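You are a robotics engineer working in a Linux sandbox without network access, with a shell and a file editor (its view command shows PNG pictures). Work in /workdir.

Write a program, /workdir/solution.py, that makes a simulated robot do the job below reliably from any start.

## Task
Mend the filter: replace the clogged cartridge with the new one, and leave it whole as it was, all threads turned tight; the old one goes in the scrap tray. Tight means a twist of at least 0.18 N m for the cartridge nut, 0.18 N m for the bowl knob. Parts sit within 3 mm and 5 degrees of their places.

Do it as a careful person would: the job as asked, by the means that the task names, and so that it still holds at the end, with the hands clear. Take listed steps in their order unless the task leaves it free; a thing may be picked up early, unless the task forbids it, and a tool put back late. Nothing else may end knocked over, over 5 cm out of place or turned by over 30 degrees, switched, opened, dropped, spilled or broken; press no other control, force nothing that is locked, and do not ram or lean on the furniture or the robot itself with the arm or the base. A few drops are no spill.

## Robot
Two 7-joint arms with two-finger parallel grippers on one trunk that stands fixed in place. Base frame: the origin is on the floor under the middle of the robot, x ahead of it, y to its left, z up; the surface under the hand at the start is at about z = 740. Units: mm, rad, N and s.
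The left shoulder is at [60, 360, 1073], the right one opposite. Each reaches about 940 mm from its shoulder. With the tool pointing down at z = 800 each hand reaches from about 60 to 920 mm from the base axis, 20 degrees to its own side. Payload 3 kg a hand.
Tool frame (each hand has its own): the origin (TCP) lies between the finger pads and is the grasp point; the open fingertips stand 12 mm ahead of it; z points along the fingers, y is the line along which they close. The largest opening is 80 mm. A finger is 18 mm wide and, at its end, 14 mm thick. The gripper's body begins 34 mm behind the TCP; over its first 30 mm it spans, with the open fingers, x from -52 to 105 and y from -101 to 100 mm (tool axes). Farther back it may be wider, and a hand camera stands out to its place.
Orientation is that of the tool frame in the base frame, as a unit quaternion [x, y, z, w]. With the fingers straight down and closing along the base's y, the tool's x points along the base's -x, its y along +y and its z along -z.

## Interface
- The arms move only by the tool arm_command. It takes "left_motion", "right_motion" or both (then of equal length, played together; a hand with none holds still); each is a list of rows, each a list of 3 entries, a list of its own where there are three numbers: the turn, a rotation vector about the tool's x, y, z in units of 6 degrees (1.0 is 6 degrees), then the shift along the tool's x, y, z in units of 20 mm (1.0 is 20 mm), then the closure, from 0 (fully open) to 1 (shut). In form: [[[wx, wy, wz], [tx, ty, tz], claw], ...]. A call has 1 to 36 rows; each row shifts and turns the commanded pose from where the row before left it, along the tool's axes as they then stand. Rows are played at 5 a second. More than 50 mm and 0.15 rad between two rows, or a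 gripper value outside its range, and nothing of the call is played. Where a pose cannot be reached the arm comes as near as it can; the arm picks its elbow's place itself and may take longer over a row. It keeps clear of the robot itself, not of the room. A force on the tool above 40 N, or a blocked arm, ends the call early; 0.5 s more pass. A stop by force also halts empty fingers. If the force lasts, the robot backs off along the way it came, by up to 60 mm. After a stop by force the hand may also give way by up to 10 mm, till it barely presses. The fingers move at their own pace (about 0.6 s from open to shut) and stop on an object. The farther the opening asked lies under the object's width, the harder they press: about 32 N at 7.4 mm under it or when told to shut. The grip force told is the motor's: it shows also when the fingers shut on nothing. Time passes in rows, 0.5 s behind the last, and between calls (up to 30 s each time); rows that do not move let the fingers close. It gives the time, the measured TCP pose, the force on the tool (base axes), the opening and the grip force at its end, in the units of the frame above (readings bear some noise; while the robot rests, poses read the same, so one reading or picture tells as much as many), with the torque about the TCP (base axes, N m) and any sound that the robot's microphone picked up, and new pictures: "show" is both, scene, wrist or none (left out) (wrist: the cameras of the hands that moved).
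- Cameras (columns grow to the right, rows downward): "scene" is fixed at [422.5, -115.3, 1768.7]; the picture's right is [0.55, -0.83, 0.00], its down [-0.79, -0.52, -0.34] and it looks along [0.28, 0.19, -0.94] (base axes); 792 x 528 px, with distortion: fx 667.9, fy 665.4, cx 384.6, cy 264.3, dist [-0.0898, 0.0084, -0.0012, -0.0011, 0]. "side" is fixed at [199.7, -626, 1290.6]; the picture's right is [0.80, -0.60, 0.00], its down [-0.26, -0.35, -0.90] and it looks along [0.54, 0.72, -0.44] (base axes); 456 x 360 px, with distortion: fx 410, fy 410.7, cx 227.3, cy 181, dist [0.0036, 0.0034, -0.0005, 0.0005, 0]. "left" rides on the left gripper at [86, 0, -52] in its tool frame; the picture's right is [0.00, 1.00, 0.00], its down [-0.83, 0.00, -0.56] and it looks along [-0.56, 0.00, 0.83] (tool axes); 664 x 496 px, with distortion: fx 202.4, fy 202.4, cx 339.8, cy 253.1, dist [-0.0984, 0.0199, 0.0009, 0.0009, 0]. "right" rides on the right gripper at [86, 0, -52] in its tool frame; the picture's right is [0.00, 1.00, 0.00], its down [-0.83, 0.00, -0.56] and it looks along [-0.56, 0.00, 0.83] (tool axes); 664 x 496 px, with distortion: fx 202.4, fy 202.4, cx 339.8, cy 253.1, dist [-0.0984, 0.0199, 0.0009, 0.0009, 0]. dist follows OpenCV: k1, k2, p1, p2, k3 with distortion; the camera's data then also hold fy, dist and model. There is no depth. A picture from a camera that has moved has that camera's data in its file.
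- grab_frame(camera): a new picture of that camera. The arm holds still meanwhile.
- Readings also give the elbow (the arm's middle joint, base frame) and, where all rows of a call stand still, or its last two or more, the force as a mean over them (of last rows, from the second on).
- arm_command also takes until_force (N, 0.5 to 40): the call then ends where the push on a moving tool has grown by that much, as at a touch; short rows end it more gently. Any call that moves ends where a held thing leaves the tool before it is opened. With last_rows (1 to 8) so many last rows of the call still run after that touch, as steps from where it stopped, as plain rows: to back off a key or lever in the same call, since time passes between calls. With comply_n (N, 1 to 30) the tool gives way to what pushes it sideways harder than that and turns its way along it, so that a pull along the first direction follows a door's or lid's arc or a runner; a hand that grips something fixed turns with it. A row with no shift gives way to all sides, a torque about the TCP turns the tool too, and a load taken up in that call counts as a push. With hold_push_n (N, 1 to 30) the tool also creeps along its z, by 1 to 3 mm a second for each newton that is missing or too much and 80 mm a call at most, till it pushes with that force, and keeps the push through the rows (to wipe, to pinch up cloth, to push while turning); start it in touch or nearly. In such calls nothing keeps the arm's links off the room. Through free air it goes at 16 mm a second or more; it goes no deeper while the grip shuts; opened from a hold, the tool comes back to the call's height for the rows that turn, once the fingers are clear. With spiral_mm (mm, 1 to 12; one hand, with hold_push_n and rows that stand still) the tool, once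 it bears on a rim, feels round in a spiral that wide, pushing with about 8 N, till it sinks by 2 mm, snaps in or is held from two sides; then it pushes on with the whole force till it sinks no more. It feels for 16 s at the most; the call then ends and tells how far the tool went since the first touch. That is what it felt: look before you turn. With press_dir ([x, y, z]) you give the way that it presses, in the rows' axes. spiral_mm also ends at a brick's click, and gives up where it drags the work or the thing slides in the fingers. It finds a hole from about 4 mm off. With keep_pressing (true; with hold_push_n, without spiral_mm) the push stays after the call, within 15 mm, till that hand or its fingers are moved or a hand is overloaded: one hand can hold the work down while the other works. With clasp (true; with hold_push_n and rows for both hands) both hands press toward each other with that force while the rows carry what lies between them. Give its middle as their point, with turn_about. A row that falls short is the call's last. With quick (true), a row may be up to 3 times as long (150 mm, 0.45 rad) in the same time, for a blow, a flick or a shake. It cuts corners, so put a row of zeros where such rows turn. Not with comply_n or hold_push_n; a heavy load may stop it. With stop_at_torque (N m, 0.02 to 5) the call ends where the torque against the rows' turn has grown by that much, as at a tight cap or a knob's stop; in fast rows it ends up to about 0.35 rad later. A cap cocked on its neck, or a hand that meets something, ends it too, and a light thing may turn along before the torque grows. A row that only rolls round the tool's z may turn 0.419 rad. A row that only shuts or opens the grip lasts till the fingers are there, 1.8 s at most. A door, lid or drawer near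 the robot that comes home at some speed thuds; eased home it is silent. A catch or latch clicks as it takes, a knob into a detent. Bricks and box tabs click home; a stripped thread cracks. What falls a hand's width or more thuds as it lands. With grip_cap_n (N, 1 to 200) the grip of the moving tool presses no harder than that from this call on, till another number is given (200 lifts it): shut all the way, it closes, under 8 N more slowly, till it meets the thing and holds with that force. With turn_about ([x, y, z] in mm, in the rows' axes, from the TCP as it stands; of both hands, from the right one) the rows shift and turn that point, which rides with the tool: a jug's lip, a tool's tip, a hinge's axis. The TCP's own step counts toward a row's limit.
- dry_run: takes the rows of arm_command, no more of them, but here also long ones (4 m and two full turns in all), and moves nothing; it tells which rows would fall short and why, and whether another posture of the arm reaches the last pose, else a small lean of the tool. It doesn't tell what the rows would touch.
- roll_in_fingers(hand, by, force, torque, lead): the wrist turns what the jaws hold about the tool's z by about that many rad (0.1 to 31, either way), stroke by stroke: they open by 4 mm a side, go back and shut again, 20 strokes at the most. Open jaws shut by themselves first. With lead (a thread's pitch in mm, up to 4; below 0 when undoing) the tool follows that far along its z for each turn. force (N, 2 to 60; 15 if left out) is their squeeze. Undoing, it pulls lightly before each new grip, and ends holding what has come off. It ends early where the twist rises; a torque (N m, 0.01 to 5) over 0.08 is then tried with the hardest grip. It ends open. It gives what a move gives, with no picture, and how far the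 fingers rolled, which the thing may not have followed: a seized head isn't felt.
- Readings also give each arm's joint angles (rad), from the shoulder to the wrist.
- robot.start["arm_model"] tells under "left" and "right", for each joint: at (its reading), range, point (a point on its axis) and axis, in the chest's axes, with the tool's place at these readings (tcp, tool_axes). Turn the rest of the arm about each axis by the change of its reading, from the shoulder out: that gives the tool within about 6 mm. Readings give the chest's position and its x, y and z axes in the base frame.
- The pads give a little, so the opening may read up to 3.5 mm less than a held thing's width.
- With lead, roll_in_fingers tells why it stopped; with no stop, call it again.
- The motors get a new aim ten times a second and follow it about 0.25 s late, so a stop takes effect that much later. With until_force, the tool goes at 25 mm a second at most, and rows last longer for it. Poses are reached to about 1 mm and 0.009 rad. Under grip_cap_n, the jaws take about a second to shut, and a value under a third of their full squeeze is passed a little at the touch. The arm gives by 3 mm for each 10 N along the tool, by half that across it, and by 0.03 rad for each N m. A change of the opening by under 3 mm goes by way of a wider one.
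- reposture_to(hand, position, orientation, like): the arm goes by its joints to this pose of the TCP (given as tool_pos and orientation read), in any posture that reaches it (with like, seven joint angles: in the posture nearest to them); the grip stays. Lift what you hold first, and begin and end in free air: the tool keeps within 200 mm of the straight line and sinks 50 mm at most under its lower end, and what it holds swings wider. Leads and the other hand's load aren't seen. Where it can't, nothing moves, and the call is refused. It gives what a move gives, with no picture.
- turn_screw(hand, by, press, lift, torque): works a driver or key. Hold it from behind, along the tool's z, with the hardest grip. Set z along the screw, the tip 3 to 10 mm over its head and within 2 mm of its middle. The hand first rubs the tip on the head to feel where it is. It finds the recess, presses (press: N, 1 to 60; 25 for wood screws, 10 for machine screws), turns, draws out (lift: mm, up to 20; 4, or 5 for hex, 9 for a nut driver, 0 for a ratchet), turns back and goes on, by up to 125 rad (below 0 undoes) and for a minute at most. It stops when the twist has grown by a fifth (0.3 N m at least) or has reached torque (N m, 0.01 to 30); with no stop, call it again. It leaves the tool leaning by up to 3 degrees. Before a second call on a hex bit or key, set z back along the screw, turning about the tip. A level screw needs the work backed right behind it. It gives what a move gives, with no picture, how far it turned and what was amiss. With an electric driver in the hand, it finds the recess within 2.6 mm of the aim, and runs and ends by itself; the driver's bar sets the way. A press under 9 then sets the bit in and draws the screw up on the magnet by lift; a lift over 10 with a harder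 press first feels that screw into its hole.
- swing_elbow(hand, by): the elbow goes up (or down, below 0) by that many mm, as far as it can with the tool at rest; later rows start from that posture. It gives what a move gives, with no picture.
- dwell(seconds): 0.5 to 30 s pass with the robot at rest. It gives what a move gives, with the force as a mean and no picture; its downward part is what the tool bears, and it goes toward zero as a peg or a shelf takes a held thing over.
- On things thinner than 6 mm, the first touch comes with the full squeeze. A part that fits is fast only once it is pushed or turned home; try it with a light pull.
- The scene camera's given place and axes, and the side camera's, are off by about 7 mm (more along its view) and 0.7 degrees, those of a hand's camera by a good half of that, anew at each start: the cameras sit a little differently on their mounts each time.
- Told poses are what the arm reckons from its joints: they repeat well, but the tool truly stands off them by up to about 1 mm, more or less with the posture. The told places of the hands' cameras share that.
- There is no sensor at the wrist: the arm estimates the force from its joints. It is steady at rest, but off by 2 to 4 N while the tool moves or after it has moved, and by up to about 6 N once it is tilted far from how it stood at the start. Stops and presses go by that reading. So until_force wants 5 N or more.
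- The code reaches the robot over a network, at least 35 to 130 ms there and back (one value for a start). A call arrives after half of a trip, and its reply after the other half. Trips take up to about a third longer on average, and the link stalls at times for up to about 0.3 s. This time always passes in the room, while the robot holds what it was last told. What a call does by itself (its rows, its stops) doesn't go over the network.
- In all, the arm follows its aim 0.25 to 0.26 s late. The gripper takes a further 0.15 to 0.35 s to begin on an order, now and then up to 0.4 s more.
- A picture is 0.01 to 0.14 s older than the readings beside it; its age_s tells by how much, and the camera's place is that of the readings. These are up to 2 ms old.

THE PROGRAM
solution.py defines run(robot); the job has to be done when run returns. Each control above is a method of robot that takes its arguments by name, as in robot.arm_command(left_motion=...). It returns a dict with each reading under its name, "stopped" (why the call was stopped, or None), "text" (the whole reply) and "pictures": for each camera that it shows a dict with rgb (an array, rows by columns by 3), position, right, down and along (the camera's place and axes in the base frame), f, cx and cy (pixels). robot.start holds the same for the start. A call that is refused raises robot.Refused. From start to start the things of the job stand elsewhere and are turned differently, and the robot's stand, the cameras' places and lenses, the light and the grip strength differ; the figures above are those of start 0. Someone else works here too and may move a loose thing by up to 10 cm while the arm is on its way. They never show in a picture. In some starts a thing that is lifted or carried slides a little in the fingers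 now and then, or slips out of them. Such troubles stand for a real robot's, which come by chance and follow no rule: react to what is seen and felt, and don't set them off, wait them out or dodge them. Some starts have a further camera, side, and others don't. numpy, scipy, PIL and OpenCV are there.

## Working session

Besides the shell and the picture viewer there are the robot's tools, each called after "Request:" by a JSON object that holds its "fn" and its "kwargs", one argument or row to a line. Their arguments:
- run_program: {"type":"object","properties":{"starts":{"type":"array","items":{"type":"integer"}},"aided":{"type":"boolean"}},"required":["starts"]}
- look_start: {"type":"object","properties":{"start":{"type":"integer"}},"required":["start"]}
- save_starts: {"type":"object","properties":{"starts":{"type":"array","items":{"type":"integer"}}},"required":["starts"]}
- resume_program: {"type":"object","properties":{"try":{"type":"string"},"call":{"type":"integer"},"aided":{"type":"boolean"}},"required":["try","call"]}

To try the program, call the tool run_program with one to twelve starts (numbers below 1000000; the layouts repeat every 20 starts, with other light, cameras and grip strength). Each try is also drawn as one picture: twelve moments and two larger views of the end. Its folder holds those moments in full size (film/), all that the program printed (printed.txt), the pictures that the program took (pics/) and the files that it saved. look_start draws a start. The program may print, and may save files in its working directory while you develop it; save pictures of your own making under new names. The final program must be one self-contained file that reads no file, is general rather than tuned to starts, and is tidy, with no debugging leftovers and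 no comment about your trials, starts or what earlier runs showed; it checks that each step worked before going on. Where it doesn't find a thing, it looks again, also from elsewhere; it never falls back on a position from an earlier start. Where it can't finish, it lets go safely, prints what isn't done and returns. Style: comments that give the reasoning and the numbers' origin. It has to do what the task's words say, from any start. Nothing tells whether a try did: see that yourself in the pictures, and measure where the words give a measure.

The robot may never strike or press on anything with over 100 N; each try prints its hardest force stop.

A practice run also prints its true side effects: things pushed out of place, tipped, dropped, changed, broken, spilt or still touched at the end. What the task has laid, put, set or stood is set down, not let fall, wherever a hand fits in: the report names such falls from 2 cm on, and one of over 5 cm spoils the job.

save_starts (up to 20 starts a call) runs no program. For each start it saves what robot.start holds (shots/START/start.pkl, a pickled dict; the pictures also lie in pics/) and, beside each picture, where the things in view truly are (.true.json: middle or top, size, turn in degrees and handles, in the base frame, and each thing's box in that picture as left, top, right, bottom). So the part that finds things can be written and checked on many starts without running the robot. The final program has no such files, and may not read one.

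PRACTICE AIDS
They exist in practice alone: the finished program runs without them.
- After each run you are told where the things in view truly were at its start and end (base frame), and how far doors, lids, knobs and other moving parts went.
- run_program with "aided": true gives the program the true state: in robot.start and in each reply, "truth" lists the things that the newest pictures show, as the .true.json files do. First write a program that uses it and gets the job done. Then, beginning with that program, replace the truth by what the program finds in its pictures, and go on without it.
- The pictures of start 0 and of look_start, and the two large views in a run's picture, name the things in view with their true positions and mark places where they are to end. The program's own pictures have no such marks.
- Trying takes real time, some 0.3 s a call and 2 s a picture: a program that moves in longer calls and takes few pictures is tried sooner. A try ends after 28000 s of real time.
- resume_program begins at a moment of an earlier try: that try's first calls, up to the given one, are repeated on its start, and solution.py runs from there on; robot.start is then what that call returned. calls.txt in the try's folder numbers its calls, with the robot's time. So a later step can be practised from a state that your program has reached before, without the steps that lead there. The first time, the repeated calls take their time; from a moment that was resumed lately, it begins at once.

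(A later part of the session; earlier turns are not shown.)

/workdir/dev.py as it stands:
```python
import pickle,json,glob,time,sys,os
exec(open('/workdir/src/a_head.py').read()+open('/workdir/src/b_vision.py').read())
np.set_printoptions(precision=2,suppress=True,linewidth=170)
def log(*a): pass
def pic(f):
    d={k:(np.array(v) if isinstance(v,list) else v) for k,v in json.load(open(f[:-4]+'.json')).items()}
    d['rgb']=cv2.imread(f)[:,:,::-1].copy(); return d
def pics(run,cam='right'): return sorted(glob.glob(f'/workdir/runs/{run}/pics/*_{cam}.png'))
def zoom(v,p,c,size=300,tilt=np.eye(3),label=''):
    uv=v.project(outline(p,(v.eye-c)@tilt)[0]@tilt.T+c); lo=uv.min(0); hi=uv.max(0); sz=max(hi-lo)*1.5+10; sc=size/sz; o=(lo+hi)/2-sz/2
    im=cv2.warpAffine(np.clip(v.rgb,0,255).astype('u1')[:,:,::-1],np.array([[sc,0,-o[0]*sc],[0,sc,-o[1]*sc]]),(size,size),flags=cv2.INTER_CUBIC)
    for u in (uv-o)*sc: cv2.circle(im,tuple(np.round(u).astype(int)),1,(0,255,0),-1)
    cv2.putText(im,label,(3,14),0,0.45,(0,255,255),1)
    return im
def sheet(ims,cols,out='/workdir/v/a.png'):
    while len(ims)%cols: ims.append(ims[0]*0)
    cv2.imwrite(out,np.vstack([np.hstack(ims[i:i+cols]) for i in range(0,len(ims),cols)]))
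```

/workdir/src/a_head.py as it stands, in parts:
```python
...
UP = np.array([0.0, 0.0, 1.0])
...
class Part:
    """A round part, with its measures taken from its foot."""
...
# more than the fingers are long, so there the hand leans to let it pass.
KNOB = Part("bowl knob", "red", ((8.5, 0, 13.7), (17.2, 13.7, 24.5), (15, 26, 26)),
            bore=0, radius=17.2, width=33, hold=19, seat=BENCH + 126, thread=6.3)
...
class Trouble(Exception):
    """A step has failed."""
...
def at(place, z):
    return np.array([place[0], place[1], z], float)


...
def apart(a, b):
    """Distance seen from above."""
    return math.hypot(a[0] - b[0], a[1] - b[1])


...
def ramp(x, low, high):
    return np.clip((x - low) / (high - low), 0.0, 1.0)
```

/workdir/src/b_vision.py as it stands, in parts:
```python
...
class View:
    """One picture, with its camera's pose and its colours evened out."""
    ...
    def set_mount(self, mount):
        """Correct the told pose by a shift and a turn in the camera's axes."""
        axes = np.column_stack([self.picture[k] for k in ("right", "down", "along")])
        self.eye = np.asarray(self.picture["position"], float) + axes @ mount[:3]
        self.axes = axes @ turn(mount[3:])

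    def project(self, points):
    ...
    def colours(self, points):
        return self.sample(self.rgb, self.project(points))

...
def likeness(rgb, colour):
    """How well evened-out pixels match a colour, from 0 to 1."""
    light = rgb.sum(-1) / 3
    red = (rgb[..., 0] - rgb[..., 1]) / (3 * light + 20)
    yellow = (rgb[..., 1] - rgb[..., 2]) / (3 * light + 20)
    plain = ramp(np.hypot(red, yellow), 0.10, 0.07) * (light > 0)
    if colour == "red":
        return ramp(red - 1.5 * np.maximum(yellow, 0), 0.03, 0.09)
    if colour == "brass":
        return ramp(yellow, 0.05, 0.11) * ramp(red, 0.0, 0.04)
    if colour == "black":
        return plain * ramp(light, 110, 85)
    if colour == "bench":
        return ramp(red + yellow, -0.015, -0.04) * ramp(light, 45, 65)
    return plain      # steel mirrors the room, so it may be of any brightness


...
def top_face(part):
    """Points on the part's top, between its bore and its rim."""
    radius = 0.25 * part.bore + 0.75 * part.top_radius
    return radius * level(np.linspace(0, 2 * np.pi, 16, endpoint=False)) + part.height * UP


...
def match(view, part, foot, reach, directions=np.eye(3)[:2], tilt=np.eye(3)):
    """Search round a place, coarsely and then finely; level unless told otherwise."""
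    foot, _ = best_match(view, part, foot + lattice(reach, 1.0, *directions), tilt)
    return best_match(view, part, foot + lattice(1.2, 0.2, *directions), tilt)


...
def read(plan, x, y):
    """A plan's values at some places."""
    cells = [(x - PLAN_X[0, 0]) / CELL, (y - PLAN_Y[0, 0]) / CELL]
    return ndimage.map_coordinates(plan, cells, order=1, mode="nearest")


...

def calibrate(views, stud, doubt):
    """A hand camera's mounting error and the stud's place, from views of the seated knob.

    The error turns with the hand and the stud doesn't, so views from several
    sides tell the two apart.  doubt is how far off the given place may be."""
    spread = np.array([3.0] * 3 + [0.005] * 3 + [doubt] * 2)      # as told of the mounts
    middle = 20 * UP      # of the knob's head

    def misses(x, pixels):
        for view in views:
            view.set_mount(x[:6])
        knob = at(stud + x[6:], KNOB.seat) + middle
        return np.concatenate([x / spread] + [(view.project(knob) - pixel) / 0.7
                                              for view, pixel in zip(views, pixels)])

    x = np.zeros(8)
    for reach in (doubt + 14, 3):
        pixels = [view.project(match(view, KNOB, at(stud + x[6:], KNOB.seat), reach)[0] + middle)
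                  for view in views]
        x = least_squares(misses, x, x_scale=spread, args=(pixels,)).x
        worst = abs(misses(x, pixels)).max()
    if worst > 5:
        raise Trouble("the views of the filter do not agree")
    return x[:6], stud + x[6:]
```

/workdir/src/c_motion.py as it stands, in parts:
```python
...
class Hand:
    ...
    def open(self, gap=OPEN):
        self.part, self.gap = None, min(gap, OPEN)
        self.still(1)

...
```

```bash
cd /workdir && cat > slides.py <<'E'
import re,sys,glob,math,numpy as np
for run in sorted(glob.glob('runs/'+sys.argv[1]+'*')):
    last=None; cur=None
    for l in open(run+'/printed.txt'):
        m=re.match(r'(\d+) \[([\d.]+)\] (\w+) .*? ([lr]) p \[(.*?)\] yl (\S+) (\S+) .* op (\S+) (\S+)',l)
        if m:
            cur=(int(m[1]),float(m[6]),float(m[8]),float(m[9]),m[3],'TOUCH' in l)
            if cur[3]<10 or cur[4]=='roll': last=None
            continue
        if 'T:' in l and cur and cur[3]>10:
            for t in l.split('T:')[1].split(';'):
                m=re.match(r'\s*(.*?) \[(.*?)\] yaw (\S+) tilt (\S+) rel \[(.*?)\]',t)
                if not m: continue
                w={'bowl knob':33,'filter bowl':38,'cartridge nut':28}.get(m[1],54)
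                if abs(w-cur[2])>2.4: continue
                r=np.array(eval(m[5])); c,s=math.cos(cur[1]),math.sin(cur[1]); r=np.array([c*r[0]+s*r[1],-s*r[0]+c*r[1],r[2]])
                if last is not None and last[0]==m[1] and (np.abs(r-last[1]).max()>1.9 or abs(float(m[4])-last[2])>1.5):
                    print(run[5:],cur[0],m[1],np.round(last[1],1),'->',np.round(r,1),'tilt',last[2],m[4],'TOUCH' if cur[5] else '')
                last=(m[1],r,float(m[4]))
E
python3 slides.py 012; python3 slides.py 013; cat t3.py
```

```text
012_start0 110 clogged cartridge [ -0.4  -0.5 -15.8] -> [ -3.   -0.5 -15.2] tilt 0.0 1 
from dev import *
ims=[]
for s,S in ((2,(650,-80)),(18,(700,70)),(3,(650,-80)),(6,(750,20))):
    for f in pics(f'013_start{s}')[2:6]+pics(f'013_start{s}','left')[3:5]:
        v=View(pic(f)); c,sc=match(v,KNOB,at(S,866),20); print(f[-25:],c-at(S,866),sc); ims.append(zoom(v,KNOB,c,250,label=f'{s} {sc:.2f}'))
    while len(ims)%6: ims.append(ims[0]*0)
sheet(ims,6)
```

```bash
cd /workdir && cat > t4.py <<'E'
from dev import *
import re
ims=[]
for run in sorted(os.listdir('runs')):
    if not run.startswith(('012','013')): continue
    t=open(f'runs/{run}/printed.txt').read()
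    S=eval(re.search(r'bowl knob (\[.*?\])',t)[1])
    f=pics(run)[5]
    v=View(pic(f)); c=at(S,866)
    im=zoom(v,KNOB,c,250,label=run)
    col=v.colours((c+top_face(KNOB)*[.5,.5,1])[None])[0].mean(0); print(run,col,likeness(col,'red'))
    ims.append(im)
sheet(ims,5)
E
python3 t4.py
```

```text
012_start0 [93.47 72.94 73.45] 0.81694824
012_start1 [87.88 69.76 67.82] 0.5322573
013_start10 [97.25 76.71 75.84] 0.6885673
013_start12 [93.72 76.66 77.63] 0.5612495
013_start13 [88.   70.58 71.93] 0.65862066
013_start18 [108.95  92.85  90.51] 0.17243497
013_start2 [89.65 72.72 73.55] 0.6022296
013_start3 [90.72 72.16 72.98] 0.7087641
013_start4 [82.7  66.86 66.89] 0.61664283
013_start5 [81.24 77.26 77.56] 0.0
013_start6 [79.42 60.95 60.53] 0.84565943
013_start7 [94.61 74.46 75.  ] 0.7722465
013_start8 [83.93 70.71 70.89] 0.3967203
013_start9 [83.4  67.76 66.26] 0.44111452
```

View /workdir/v/a.png

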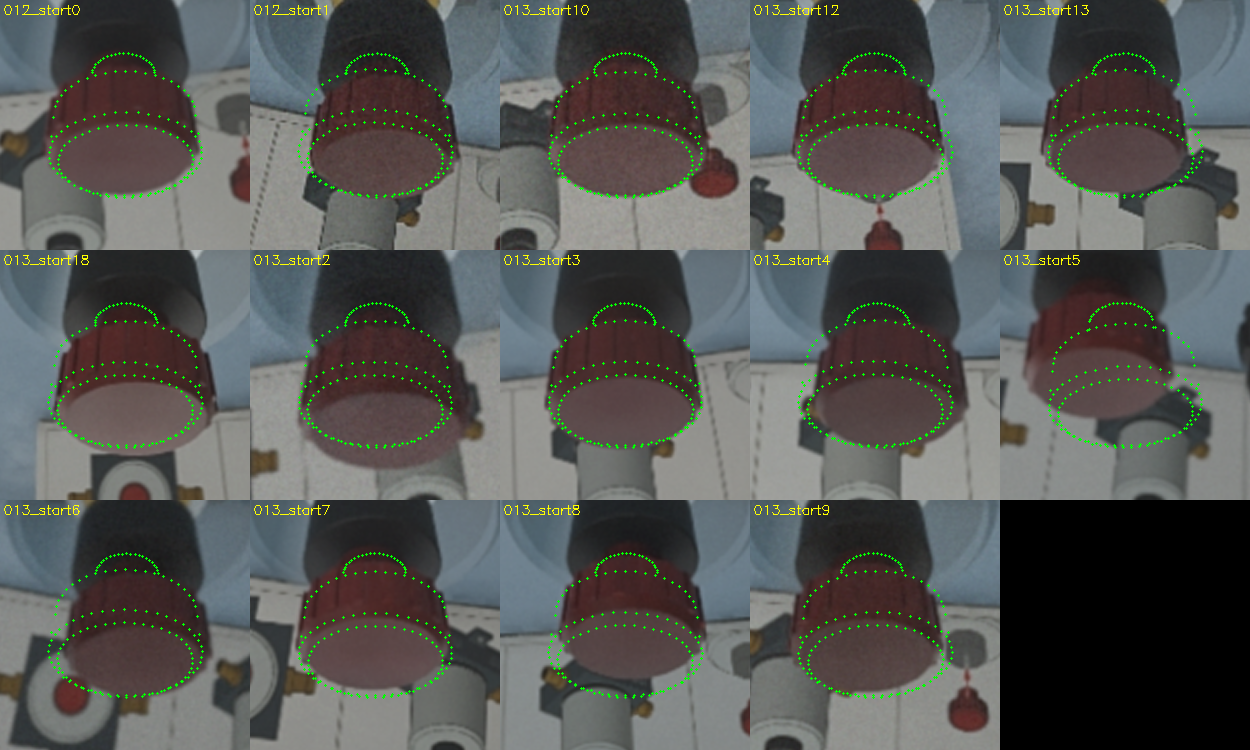

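```bash
cd /workdir && python3 - <<'E'
import re
p='src/b_vision.py'; s=open(p).read()
s=s.replace('''    if colour == "brass":
        return ramp(yellow''','''    if colour == "pink":      # red under a sheen
        return ramp(red - 1.5 * np.maximum(yellow, 0), 0.015, 0.045)
    if colour == "brass":
        return ramp(yellow''')
i=s.index('def calibrate(')
s=s[:i]+'''def calibrate(views, stud):
    """A hand camera's mounting error and the stud's place, from views of the seated knob.

    The error turns with the hand and the stud doesn't, so views from several
    sides tell the two apart."""
    spread = np.array([3.0, 3.0, 5.0] + [0.005] * 3 + [15.0] * 2)      # as told of the mounts
    middle = 20 * UP      # of the knob's head

    def knob(x):
        for view in views:
            view.set_mount(x[:6])
        return at(stud + x[6:], KNOB.seat)

    def sighting(view, foot, reach):
        """The knob's pixel.  A wrong mount makes it look nearer or farther, too."""
        ray = (foot + middle - view.eye) / np.linalg.norm(foot + middle - view.eye)
        sideways = np.linalg.svd(ray[None])[2][1:]
        fits = [match(view, KNOB, foot + depth * ray, reach, sideways) for depth in np.linspace(-1, 1, 9) * reach]
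        return view.project(max(fits, key=lambda fit: fit[1])[0] + middle)

    def misses(x, pixels):
        head = knob(x) + middle
        return np.concatenate([x / spread] + [(view.project(head) - pixel) / 0.7
                                              for view, pixel in zip(views, pixels)])

    x = np.zeros(8)
    for reach in (18, 3):
        pixels = [sighting(view, knob(x), reach) for view in views]
        x = least_squares(misses, x, x_scale=spread, args=(pixels,)).x
    log("calibrate", x, misses(x, pixels))
    if abs(misses(x, pixels)).max() > 5:
        raise Trouble("the views of the filter do not agree")
    return x[:6], stud + x[6:]
'''
open(p,'w').write(s)
p='src/a_head.py'; s=open(p).read()
s=s.replace('KNOB = Part("bowl knob", "red"','KNOB = Part("bowl knob", "pink"'); open(p,'w').write(s)
E
cat > t3.py <<'E'
import dev
from dev import *
import re
dev.log=lambda *a: print('   ',a[2])
ims=[]
for run in sorted(os.listdir('runs')):
    if not run.startswith(('012','013')): continue
    t=open(f'runs/{run}/printed.txt').read()
    S=np.array(eval(re.search(r'bowl knob (\[.*?\])',t)[1])[:2])
    vs=[View(pic(f)) for f in pics(run)[2:6]]
    t0=time.time()
    _,s1=calibrate(vs[:1],S+np.random.uniform(-10,10,2))
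    m,s=calibrate(vs,s1)
    out=[]
    for v in vs:
        c,sc=match(v,KNOB,at(s,866),4,np.eye(3)); out.append(f"{c-at(s,866)} {sc:.2f}")
    print(run,s1-S,s-S,m[:3],np.degrees(m[3:]),'%.1f'%(time.time()-t0),*out)
    ims.append(zoom(vs[3],KNOB,at(s,866),250,label=run))
sheet(ims,5)
E
python3 t3.py | grep start
```

```text
012_start0 [-0.85 -2.22] [-0.15 -0.05] [0.78 0.87 0.82] [-0.02  0.16  0.11] 2.6 [-1.2 -0.6  2. ] 0.81 [ 0.2 -0.4  0.4] 0.80 [0. 0. 0.] 0.76 [ 0.2  0.  -0.2] 0.70
012_start1 [3.01 1.83] [-0.25  0.21] [-1.59 -2.23 -2.39] [ 0.07 -0.07 -0.02] 2.8 [-0.6 -0.2  1. ] 0.83 [-0.2  0.4  0. ] 0.80 [ 0.2  0.  -0.4] 0.74 [-0.2 -0.2  0. ] 0.70
013_start10 [-2.95 -0.44] [0.14 0.02] [-0.42  2.13  3.59] [-0.07  0.13  0.1 ] 2.7 [-1.6 -0.4  2.4] 0.83 [ 1.  -1.4  1.6] 0.81 [-0.8  0.8  1. ] 0.77 [-1.6  0.   1. ] 0.69
013_start12 [ 1.09 -1.93] [ 0.3  -0.22] [ 1.36 -0.72 -2.36] [0.04 0.11 0.05] 2.8 [-1.  -0.2  2. ] 0.84 [ 0.2 -0.4  0.4] 0.81 [-0.2  0.2  0.2] 0.77 [-0.4  0.   0.2] 0.71
013_start13 [ 2.08 -3.12] [ 0.68 -0.56] [ 1.9  -0.56 -3.01] [0.03 0.09 0.02] 2.8 [-0.6 -0.2  1. ] 0.82 [-0.2  0.4 -0.4] 0.79 [ 0.4 -0.6 -0.6] 0.78 [ 0.6  0.2 -0.6] 0.69
013_start18 [-1.53  1.77] [-0.22  0.9 ] [-1.12  0.37  3.7 ] [-0.03  0.03  0.04] 2.7 [-1.8 -0.4  3. ] 0.83 [ 0.8 -0.8  1.2] 0.82 [-0.2  0.6  0.4] 0.78 [-1.8  0.   1.2] 0.62
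013_start2 [-2.    1.41] [-0.13  0.46] [-1.75  0.2   8.8 ] [-0.03  0.12  0.14] 2.6 [-1.8 -0.2  3.8] 0.83 [ 1.  -1.8  1.8] 0.79 [-1.   1.4  1.6] 0.75 [-2.4  0.2  1.6] 0.68
013_start3 [-1.08 -1.06] [-0.3  -0.79] [-0.11  0.31  1.9 ] [-0.03  0.11  0.06] 2.6 [-0.6 -0.4  0.8] 0.80 [-0.2  0.4 -0.6] 0.78 [ 0.2 -0.4 -0.2] 0.75 [ 0.4  0.2 -0.2] 0.67
013_start4 [0.18 3.66] [-0.17  0.33] [-2.79 -0.33  0.24] [ 0.   -0.1  -0.02] 2.5 [-1.4  0.   2.2] 0.81 [ 0.6 -0.8  1.2] 0.77 [0.2 0.2 0. ] 0.76 [-1.2  0.   0.8] 0.65
013_start5 [-7.04 -5.  ] [-0.72 -0.16] [ 5.53  4.98 -2.69] [-0.15  0.06 -0.06] 2.5 [-0.8  0.   0.6] 0.81 [ 0.4 -0.8  1. ] 0.80 [ 0.4 -0.4 -0.4] 0.78 [-0.2 -0.2  0. ] 0.71
013_start6 [1.99 2.51] [-0.26  0.27] [-2.32 -1.69 -3.07] [ 0.08 -0.05 -0.  ] 2.5 [ 0.4 -0.2 -0.2] 0.82 [-0.2  0.2 -0.2] 0.78 [ 0.6 -0.8 -1.2] 0.76 [0. 0. 0.] 0.67
013_start7 [-1.19 -1.5 ] [-0.2  -0.22] [ 0.22  1.32 -0.83] [-0.03  0.19  0.14] 2.7 [-2.  -0.4  3.6] 0.82 [ 0.4 -0.8  1. ] 0.81 [-0.4  0.8  1. ] 0.76 [-1.4  0.2  0.8] 0.70
013_start8 [-1.95  1.78] [0.36 0.29] [-1.15  2.32 -4.58] [-0.03 -0.01  0.02] 2.6 [-0.6  0.2  1.4] 0.84 [0. 0. 0.] 0.81 [0.  0.2 0. ] 0.77 [0. 0. 0.] 0.72
013_start9 [-0.16 -2.72] [ 0.31 -0.15] [ 2.    1.22 -0.94] [0.02 0.09 0.02] 3.1 [-1.2 -0.4  2.6] 0.81 [ 0.6 -0.8  1. ] 0.80 [-0.6  0.6  0.4] 0.77 [-1.2  0.   0.8] 0.67
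```

```bash
cd /workdir && grep -h -E "spiral|felt|sank|sunk|since the first" runs/*/printed.txt | cut -c1-400 | head -20; grep -h "## hold" runs/01[23]*/printed.txt | awk '{for(i=1;i<=NF;i++){if($i=="same")s=$(i+1); if($i=="fit")f=$(i+1)}; if (s<0.9*f) print}' | cut -c1-150; grep -h "## lower" runs/01[23]*/printed.txt | sort | awk '{print $3,$4,$NF}' | tr '\n' ';'; grep -h "## on stud" runs/01[23]*/printed.txt | sort | awk '{print $5,$6,$7}' | tr '\n' ';'; grep -h "## locate" runs/01[23]*/printed.txt | sort | awk '{print $4,$NF}' | tr '\n' ';'
```

```text
[873.4] spiral: p [701.3, 20.1, 899.0] rpy [0.008, -0.004, -0.0] F [0.6, 0.8, 1.3] M [0.06, -0.01, -0.08] open 32.8 31.6 q7 0.557 STOP
      > the right tool went since the first touch: [-2.6, -0.2, -2.6] | stopped in row 2 (right hand): it sank and bears again, or is held from two sides; the commanded pose is now the measured one
[894.0] spiral: p [700.7, 20.0, 900.7] rpy [-0.01, -0.012, -0.078] F [-6.7, -2.8, 7.3] M [0.23, -0.09, -0.06] open 32.8 31.6 q7 0.639 
      > the right tool went since the first touch: [0.0, 0.0, -0.4]
[904.6] spiral: p [700.7, 20.0, 901.2] rpy [0.0, 0.0, 0.0] F [-0.3, 1.2, 2.0] M [0.0, -0.08, -0.11] open 32.8 31.4 q7 0.56 STOP
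      > the right tool went since the first touch: [0.0, 0.0, 0.0] | stopped in row 2 (right hand): it sank and bears again, or is held from two sides; the commanded pose is now the measured one
142 [602.1] arm_ [2, 8, 4] l p [650.5, -79.5, 812.4] yl 1.26 0.711 F [1.3, -0.1, 2.5] Mz -0.28 op 54.0 41.8 q67 [0.702, 1.358] the left tool went since the first touch: [-0.5, 1.7, -7.8] | stopped in row 2 (left hand): it sank and bears again, or is held from two sides; the commanded pose is now the measured one
218 [849.8] arm_ [2, 8, 4] r p [749.4, 20.4, 890.8] yl 0.01 -0.000 F [-3.0, -0.2, 1.0] Mz 0.15 op 32.9 27.3 q67 [1.436, 0.182] the right tool went since the first touch: [0.0, 0.0, 0.0] | stopped in row 2 (right hand): it sank and bears again, or is held from two sides; the commanded pose is now the measured one
152 [650.1] arm_ [2, 8, 4] r p [749.1, -80.0, 844.4] yl -0.02 -0.010 F [0.4, 0.5, 3.1] Mz 0.3 op 28.5 24.9 q67 [1.15, 0.002] the right tool went since the first touch: [-0.5, 0.0, -0.2] | stopped in row 2 (right hand): it sank and bears again, or is held from two sides; the commanded pose is now the measured one
   ## hold clogged cartridge same 0.54 fit 0.86 -0.12 [-0.58 -3.37 -2.08] [ 705.46 -261.66  767.22]
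   ## hold new cartridge same 0.71 fit 0.79 0 [ 0.06  0.4  -2.4 ] [699.87  19.93 899.4 ]
   ## hold new cartridge same 0.7 fit 0.8 0 [-0.11  0.17 -3.  ] [650.28 -79.29 899.5 ]
   ## hold filter bowl same 0.58 fit 0.72 0 [ 0.  0. -2.] [ 387.94 -140.02  762.2 ]
   ## hold new cartridge same 0.71 fit 0.8 0 [ 0.   0.  -2.6] [649.35 -81.32 898.7 ]
   ## hold new cartridge same 0.69 fit 0.81 0 [-0.18  0.08 -3.4 ] [750.33  20.53 898.9 ]
bowl knob -0.7];bowl knob ];bowl knob ];bowl knob ];bowl knob 0.09];bowl knob ];bowl knob 0.61];bowl knob ];bowl knob ];bowl knob 0.81];bowl knob 0.01];bowl knob ];bowl knob 0.21];bowl knob ];bowl knob ];bowl knob ];cartridge nut ];cartridge nut ];cartridge nut -0.59];cartridge nut 0.29];cartridge nut ];cartridge nut ];cartridge nut 0.41];cartridge nut ];cartridge nut ];cartridge nut ];cartridge nut ];cartridge nut ];cartridge nut ];cartridge nut ];cartridge nut ];cartridge nut ];cartridge nut 0.71];clogged cartridge ];clogged cartridge ];clogged cartridge -0.19];clogged cartridge ];clogged cartridge ];clogged cartridge -1.77];clogged cartridge ];clogged cartridge ];clogged cartridge ];clogged cartridge ];filter bowl ];filter bowl ];filter bowl ];filter bowl ];filter bowl ];filter bowl ];filter bowl ];filter bowl ];filter bowl ];filter bowl ];filter bowl ];filter bowl ];filter bowl ];filter bowl ];filter bowl 0.21];new cartridge ];new cartridge ];new cartridge ];new cartridge ];new cartridge ];new cartridge 7.71];new cartridge ];new cartridge ];new cartridge ];new cartridge ];new cartridge 0.21];knob -0.05 0.7;knob -0.05 0.76;knob -0.05 0.77;knob -0.25 0.72;knob -0.25 0.76;knob -0.25 0.79;knob -0.45 0.72;knob 0.15 0.72;knob 0.15 0.74;knob 0.15 0.75;knob 0.15 0.75;knob 0.35 0.76;knob 0.35 0.77;knob 0.55 0.75;knob 0.75 0.71;knob 5.55 0.73;knob 5.75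 0.72;knob 5.75 0.77;knob 6.15 0.72;nut -0.05 0.77;nut -0.05 0.8;nut -0.25 0.75;nut -0.25 0.8;nut -0.25 0.8;nut -0.25 0.81;nut -0.45 0.74;nut -0.45 0.78;nut -0.45 0.78;nut -0.45 0.79;nut -0.45 0.81;nut -0.65 0.81;nut -1.05 0.79;nut 0.15 0.8;nut 0.15 0.8;nut 0.35 0.8;nut 4.75 0.77;nut 5.15 0.76;nut 5.95 0.78;nut 5.95 0.78;nut 6.15 0.79;cartridge -0.2 0.79;cartridge -1.0 0.8;cartridge -1.2 0.76;cartridge -1.2 0.8;cartridge -1.8 0.83;cartridge -2.0 0.78;cartridge -3.2 0.8;cartridge -3.6 0.79;cartridge 0.2 0.85;cartridge 0.4 0.84;cartridge 1.0 0.87;bowl -0.2 0.53;bowl -0.2 0.56;bowl -0.2 0.59;bowl -0.4 0.57;bowl -0.4 0.58;bowl -0.8 0.51;bowl -0.8 0.59;bowl -0.8 0.62;bowl 0.0 0.57;bowl 0.0 0.61;bowl 0.2 0.56;bowl 0.2 0.57;bowl 0.2 0.58;bowl 0.2 0.59;bowl 0.2 0.6;cartridge -0.2 0.75;cartridge -0.2 0.84;cartridge -0.4 0.83;cartridge -0.6 0.8;cartridge -0.8 0.82;cartridge -0.8 0.83;cartridge 0.0 0.8;cartridge 0.0 0.85;cartridge 0.4 0.81;cartridge 1.2 0.6;knob 0.78;knob 0.83;knob 0.74;knob 0.74;knob 0.75;knob 0.83;knob 0.75;knob 0.78;knob 0.79;knob 0.78;knob 0.78;knob 0.78;knob 0.82;knob 0.74;knob 0.75;knob 0.84;knob 0.78;knob 0.79;knob 0.77;nut 0.87;nut 0.71;nut 0.91;nut 0.89;nut 0.86;nut 0.86;nut 0.84;nut 0.88;nut 0.88;nut 0.86;nut 0.87;nut 0.86;nut 0.86;nut 0.85;nut 0.85;nut 0.35;nut 0.87;nut 0.87;nut 0.85;nut 0.85;nut 0.85;nut 0.84;nut 0.84;nut 0.83;nut 0.85;nut 0.87;nut 0.87;nut 0.84;nut 0.87;nut 0.85;bowl 0.71;bowl 0.61;bowl 0.63;bowl 0.62;bowl 0.69;bowl 0.62;bowl 0.66;bowl 0.65;bowl 0.68;bowl 0.68;bowl 0.65;bowl 0.71;bowl 0.8;bowl 0.7;bowl 0.68;bowl 0.69;bowl 0.65;bowl 0.67;bowl 0.67;bowl 0.63;cartridge 0.84;cartridge 0.7;cartridge 0.88;cartridge 0.67;cartridge 0.91;cartridge 0.72;cartridge 0.71;cartridge 0.87;cartridge 0.74;cartridge 0.85;cartridge 0.91;cartridge 0.75;cartridge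 0.72;cartridge 0.83;cartridge 0.71;cartridge 0.88;cartridge 0.75;cartridge 0.84;cartridge 0.76;cartridge 0.84;
```

```bash
cd /workdir && grep -v "T:" runs/013_start3/printed.txt | sed -n '/## stance left new/,$p' | cut -c1-210 | awk 'NR>36' | head -75
```

```text
144 grab_frame ['left']
   ## hold new cartridge same 0.78 fit 0.79 0 [ 0.12  0.38 -2.  ] [649.75 -78.77 767.8 ]
145 [604.6] arm_ [1] l p [650.8, -79.6, 812.3] yl 1.26 0.708 F [1.5, -0.1, 1.6] Mz -0.21 op 80.0 0.0 q67 [0.702, 1.358] 
146 [605.8] arm_ [3] l p [650.2, -79.6, 843.9] yl 1.26 0.702 F [2.2, -0.4, 0.6] Mz -0.27 op 80.0 0.0 q67 [0.735, 1.393] 
147 grab_frame ['left']
   ## on stud new cartridge 1.2 0.6
148 [607.0] arm_ [3] l p [650.7, -79.1, 931.9] yl 1.26 0.702 F [0.7, -1.8, 1.5] Mz -0.3 op 80.0 0.0 q67 [0.84, 1.464] 
149 [613.2] arm_ [28] l p [360.4, 350.2, 1038.0] yl -0.00 -0.004 F [2.5, 0.7, -0.8] Mz -0.1 op 80.0 0.1 q67 [1.073, -0.003] 
   ## stance right cartridge nut 0.04 0.0 0.04
151 [617.1] arm_ [16] r p [504.6, 43.4, 906.1] yl 0.03 0.002 F [-0.6, -3.4, 0.3] Mz 0.17 op 54.0 0.0 q67 [0.749, 0.752] 
152 grab_frame ['right']
   ## locate cartridge nut [502.4  42.4 740. ] 0.87
153 [619.0] arm_ [5] r p [503.0, 42.1, 778.9] yl 0.03 -0.000 F [-0.8, -1.7, 0.9] Mz -0.04 op 54.0 0.1 q67 [0.508, 0.787] 
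154 grab_frame ['right']
   ## locate cartridge nut [502.8  44.2 740. ] 0.85
155 [621.0] arm_ [5, 7.0] r p [502.9, 44.4, 756.6] yl 0.03 -0.004 F [-0.2, -2.2, 0.9] Mz 0.13 op 54.0 0.1 q67 [0.482, 0.803] 
156 [622.1] arm_ [1] r p [502.8, 44.3, 756.5] yl 0.03 -0.004 F [-0.3, -2.5, 0.8] Mz 0.11 op 27.6 41.4 q67 [0.482, 0.803] 
157 grab_frame ['right']
   ## grip cartridge nut [502.   44.5 740. ] [-0.8  0.3  0. ] 0.68
158 [623.2] arm_ [2] r p [503.1, 43.7, 776.0] yl 0.03 0.002 F [-1.3, -1.8, -3.0] Mz -0.05 op 27.6 42.0 q67 [0.51, 0.789] 
   ## stance right cartridge nut 0.04 0.0 0.04
160 [624.8] arm_ [5] r p [502.1, 43.3, 918.0] yl 0.03 0.002 F [-1.5, -1.5, -1.1] Mz -0.14 op 27.6 42.0 q67 [0.773, 0.75] 
161 [627.0] arm_ [8] r p [650.9, -80.6, 919.6] yl 0.04 -0.000 F [-1.2, -1.6, -1.6] Mz 0.0 op 27.6 42.0 q67 [0.86, 0.431] 
162 grab_frame ['right']
   ## hold cartridge nut same 0.77 fit 0.77 0 [ 1.2   0.05 -0.8 ] [651.23 -80.26 902.3 ]
163 [628.0] arm_ [1] r p [651.1, -80.4, 905.9] yl 0.05 -0.000 F [-1.8, -1.2, -0.7] Mz 0.14 op 27.6 41.7 q67 [0.836, 0.424] 
164 [633.1] arm_ [24, 7.0] r p [650.9, -80.9, 844.0] yl 0.04 -0.000 F [-1.9, -1.5, -0.8] Mz -0.03 op 27.6 41.8 q67 [0.724, 0.44] stopped in row 22 (right hand): TOUCH
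   ## lower cartridge nut True [ 0.25  0.24 -0.8 ]
165 grab_frame ['right']
   ## hold cartridge nut same 0.67 fit 0.67 0 [ 0.4   0.01 -0.2 ] [650.43 -80.59 827.3 ]
166 [634.5] arm_ [1] r p [650.9, -80.8, 844.0] yl 0.04 -0.000 F [-1.7, -1.4, -0.9] Mz 0.0 op 53.6 0.1 q67 [0.724, 0.44] 
167 [635.5] arm_ [2] r p [650.9, -80.6, 866.0] yl 0.04 -0.000 F [-1.8, -1.3, -0.8] Mz 0.01 op 53.6 0.0 q67 [0.764, 0.438] 
168 grab_frame ['right']
   ## on stud cartridge nut 5.95 0.78
169 [637.1] arm_ [5, 7.0] r p [650.5, -81.1, 845.3] yl 0.04 -0.000 F [-2.0, -1.7, 0.8] Mz 0.08 op 53.6 0.1 q67 [0.726, 0.44] 
170 [702.6] roll ['right', 15.71, 25, 0.3, 1.0] r p [650.0, -80.9, 843.7] yl 0.02 -0.012 F [-0.6, -1.8, -0.6] Mz -0.09 op 43.6 0.0 q67 [0.71, 0.463] fingers rolled: 15.708 | strokes: 7
171 [703.4] arm_ [1, 7.0] r p [649.8, -80.5, 843.8] yl 0.02 -0.006 F [0.2, -2.5, -0.5] Mz -0.09 op 43.6 0.1 q67 [0.712, 0.45] 
172 [768.2] roll ['right', 15.71, 25, 0.3, 1.0] r p [649.9, -81.0, 843.6] yl 0.01 -0.012 F [-1.3, -1.7, 0.6] Mz 0.03 op 42.8 0.1 q67 [0.698, 0.454] fingers rolled: 15.708 | strokes: 7
173 [768.9] arm_ [1, 7.0] r p [650.1, -80.9, 843.7] yl 0.01 0.004 F [-0.5, -1.3, 0.2] Mz 0.02 op 42.8 0.0 q67 [0.726, 0.456] 
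174 [840.9] roll ['right', 15.71, 25, 0.3, 1.0] r p [649.9, -80.8, 844.0] yl -3.02 -0.004 F [-0.5, -1.9, 0.2] Mz -0.1 op 43.6 0.1 q67 [0.824, -2.471] fingers rolled: 9.146 | strokes: 9 | stopped: the twist at t
   ## turns cartridge nut 6.46 the twist at the wrist rose to the torque asked for
175 [842.0] arm_ [3] r p [649.5, -80.6, 917.8] yl -3.02 -0.004 F [0.7, -1.0, -0.9] Mz -0.05 op 53.6 0.0 q67 [0.935, -2.52] 
176 [847.4] arm_ [24] r p [650.0, -80.6, 860.7] yl 0.44 0.001 F [-1.3, -2.0, -0.1] Mz -0.01 op 53.6 0.1 q67 [0.761, 0.112] 
177 grab_frame ['right']
   ## on stud cartridge nut -0.25 0.8
178 [848.9] arm_ [4, 7.0] r p [649.9, -81.0, 843.7] yl 0.44 0.001 F [-2.3, -1.5, 0.5] Mz 0.09 op 53.6 0.1 q67 [0.731, 0.115] 
179 [849.6] arm_ [1] r p [649.9, -80.7, 844.0] yl 0.40 -0.000 F [-1.6, -1.4, -0.8] Mz 0.02 op 53.6 0.0 q67 [0.73, 0.148] 
180 [850.4] arm_ [1] r p [649.9, -80.8, 844.0] yl 0.36 -0.000 F [-1.3, -0.1, 0.3] Mz -0.05 op 53.6 0.2 q67 [0.73, 0.183] 
181 [851.1] arm_ [1] r p [649.8, -80.7, 844.0] yl 0.32 -0.000 F [-0.6, 0.0, -0.1] Mz -0.11 op 53.6 0.1 q67 [0.73, 0.22] 
182 [851.9] arm_ [1] r p [649.8, -80.8, 843.9] yl 0.28 -0.000 F [-0.9, -1.1, 0.7] Mz -0.05 op 53.6 0.1 q67 [0.728, 0.258] 
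183 [852.7] arm_ [1] r p [649.9, -80.9, 844.0] yl 0.24 -0.000 F [-1.3, -1.3, 0.6] Mz -0.01 op 53.6 0.1 q67 [0.728, 0.29] 
184 [853.5] arm_ [1] r p [649.9, -80.9, 844.0] yl 0.20 -0.000 F [-1.2, -0.5, 0.9] Mz -0.04 op 53.6 0.0 q67 [0.728, 0.326] 
   ## free [0.02, -0.05, -0.11, -0.05, -0.01, -0.04]
185 [855.1] arm_ [1] r p [649.8, -80.8, 844.1] yl 0.20 -0.000 F [-1.5, -0.5, 0.6] Mz -0.24 op 27.2 41.4 q67 [0.728, 0.33] 
186 [855.9] arm_ [1] r p [649.8, -80.8, 844.1] yl 0.17 -0.000 F [-1.1, -0.7, 0.2] Mz 0.11 op 27.2 42.2 q67 [0.726, 0.356] 
187 [856.6] arm_ [1] r p [649.8, -80.8, 844.1] yl 0.13 -0.000 F [-2.3, -1.4, -0.5] Mz 0.21 op 27.2 42.3 q67 [0.726, 0.391] 
188 [857.4] arm_ [1] r p [649.8, -80.8, 844.1] yl 0.10 -0.002 F [-0.9, -0.9, -0.2] Mz 0.34 op 27.2 42.1 q67 [0.724, 0.422] 
189 [858.2] arm_ [1] r p [649.8, -80.8, 844.1] yl 0.05 -0.002 F [-0.4, -0.8, 0.5] Mz 0.39 op 27.6 42.7 q67 [0.724, 0.461] 
   ## twists cartridge nut [0.   0.   0.15 0.25 0.38 0.43]
190 [859.4] arm_ [1] r p [649.8, -80.8, 844.1] yl 0.04 -0.002 F [-0.6, 0.1, 0.4] Mz -0.15 op 54.4 0.0 q67 [0.724, 0.469] 
191 [860.1] arm_ [1] r p [649.7, -80.8, 859.2] yl 0.04 -0.002 F [-1.4, -2.0, 0.0] Mz -0.16 op 54.4 0.1 q67 [0.749, 0.466] 
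   ## stance right filter bowl 0.02 0.0 0.03
193 [861.7] arm_ [2] r p [649.8, -80.7, 918.3] yl 0.04 -0.002 F [-1.8, -2.0, 0.6] Mz -0.13 op 64.4 0.0 q67 [0.859, 0.454] 
194 [863.8] arm_ [8] r p [476.1, -170.1, 986.5] yl 0.02 0.002 F [-0.6, -1.5, 0.3] Mz -0.12 op 64.4 0.1 q67 [0.817, 0.389] 
195 grab_frame ['right']
   ## locate filter bowl [ 476.  -171.6  740. ] 0.62
196 [865.8] arm_ [5] r p [476.4, -170.6, 858.6] yl 0.02 0.004 F [-0.6, -1.6, 1.9] Mz 0.12 op 64.4 0.0 q67 [0.463, 0.45] 
197 grab_frame ['right']
   ## locate filter bowl [ 476.6 -171.   740. ] 0.65
198 [867.7] arm_ [5, 7.0] r p [476.3, -171.3, 834.0] yl 0.03 0.004 F [0.0, -1.2, 0.0] Mz 0.15 op 64.4 0.0 q67 [0.398, 0.461] 
199 [868.9] arm_ [1] r p [476.2, -171.3, 833.7] yl 0.03 0.004 F [0.2, -1.2, -0.2] Mz 0.11 op 37.6 42.0 q67 [0.396, 0.459] 
200 grab_frame ['right']
   ## grip filter bowl [ 476.8 -171.1  740. ] [ 0.2 -0.1  0. ] 0.62
201 [869.9] arm_ [2] r p [476.1, -171.3, 853.1] yl 0.03 0.006 F [-1.4, -2.6, -2.5] Mz -0.28 op 37.6 41.4 q67 [0.445, 0.428] 
   ## stance right filter bowl 0.04 0.0 0.04
```

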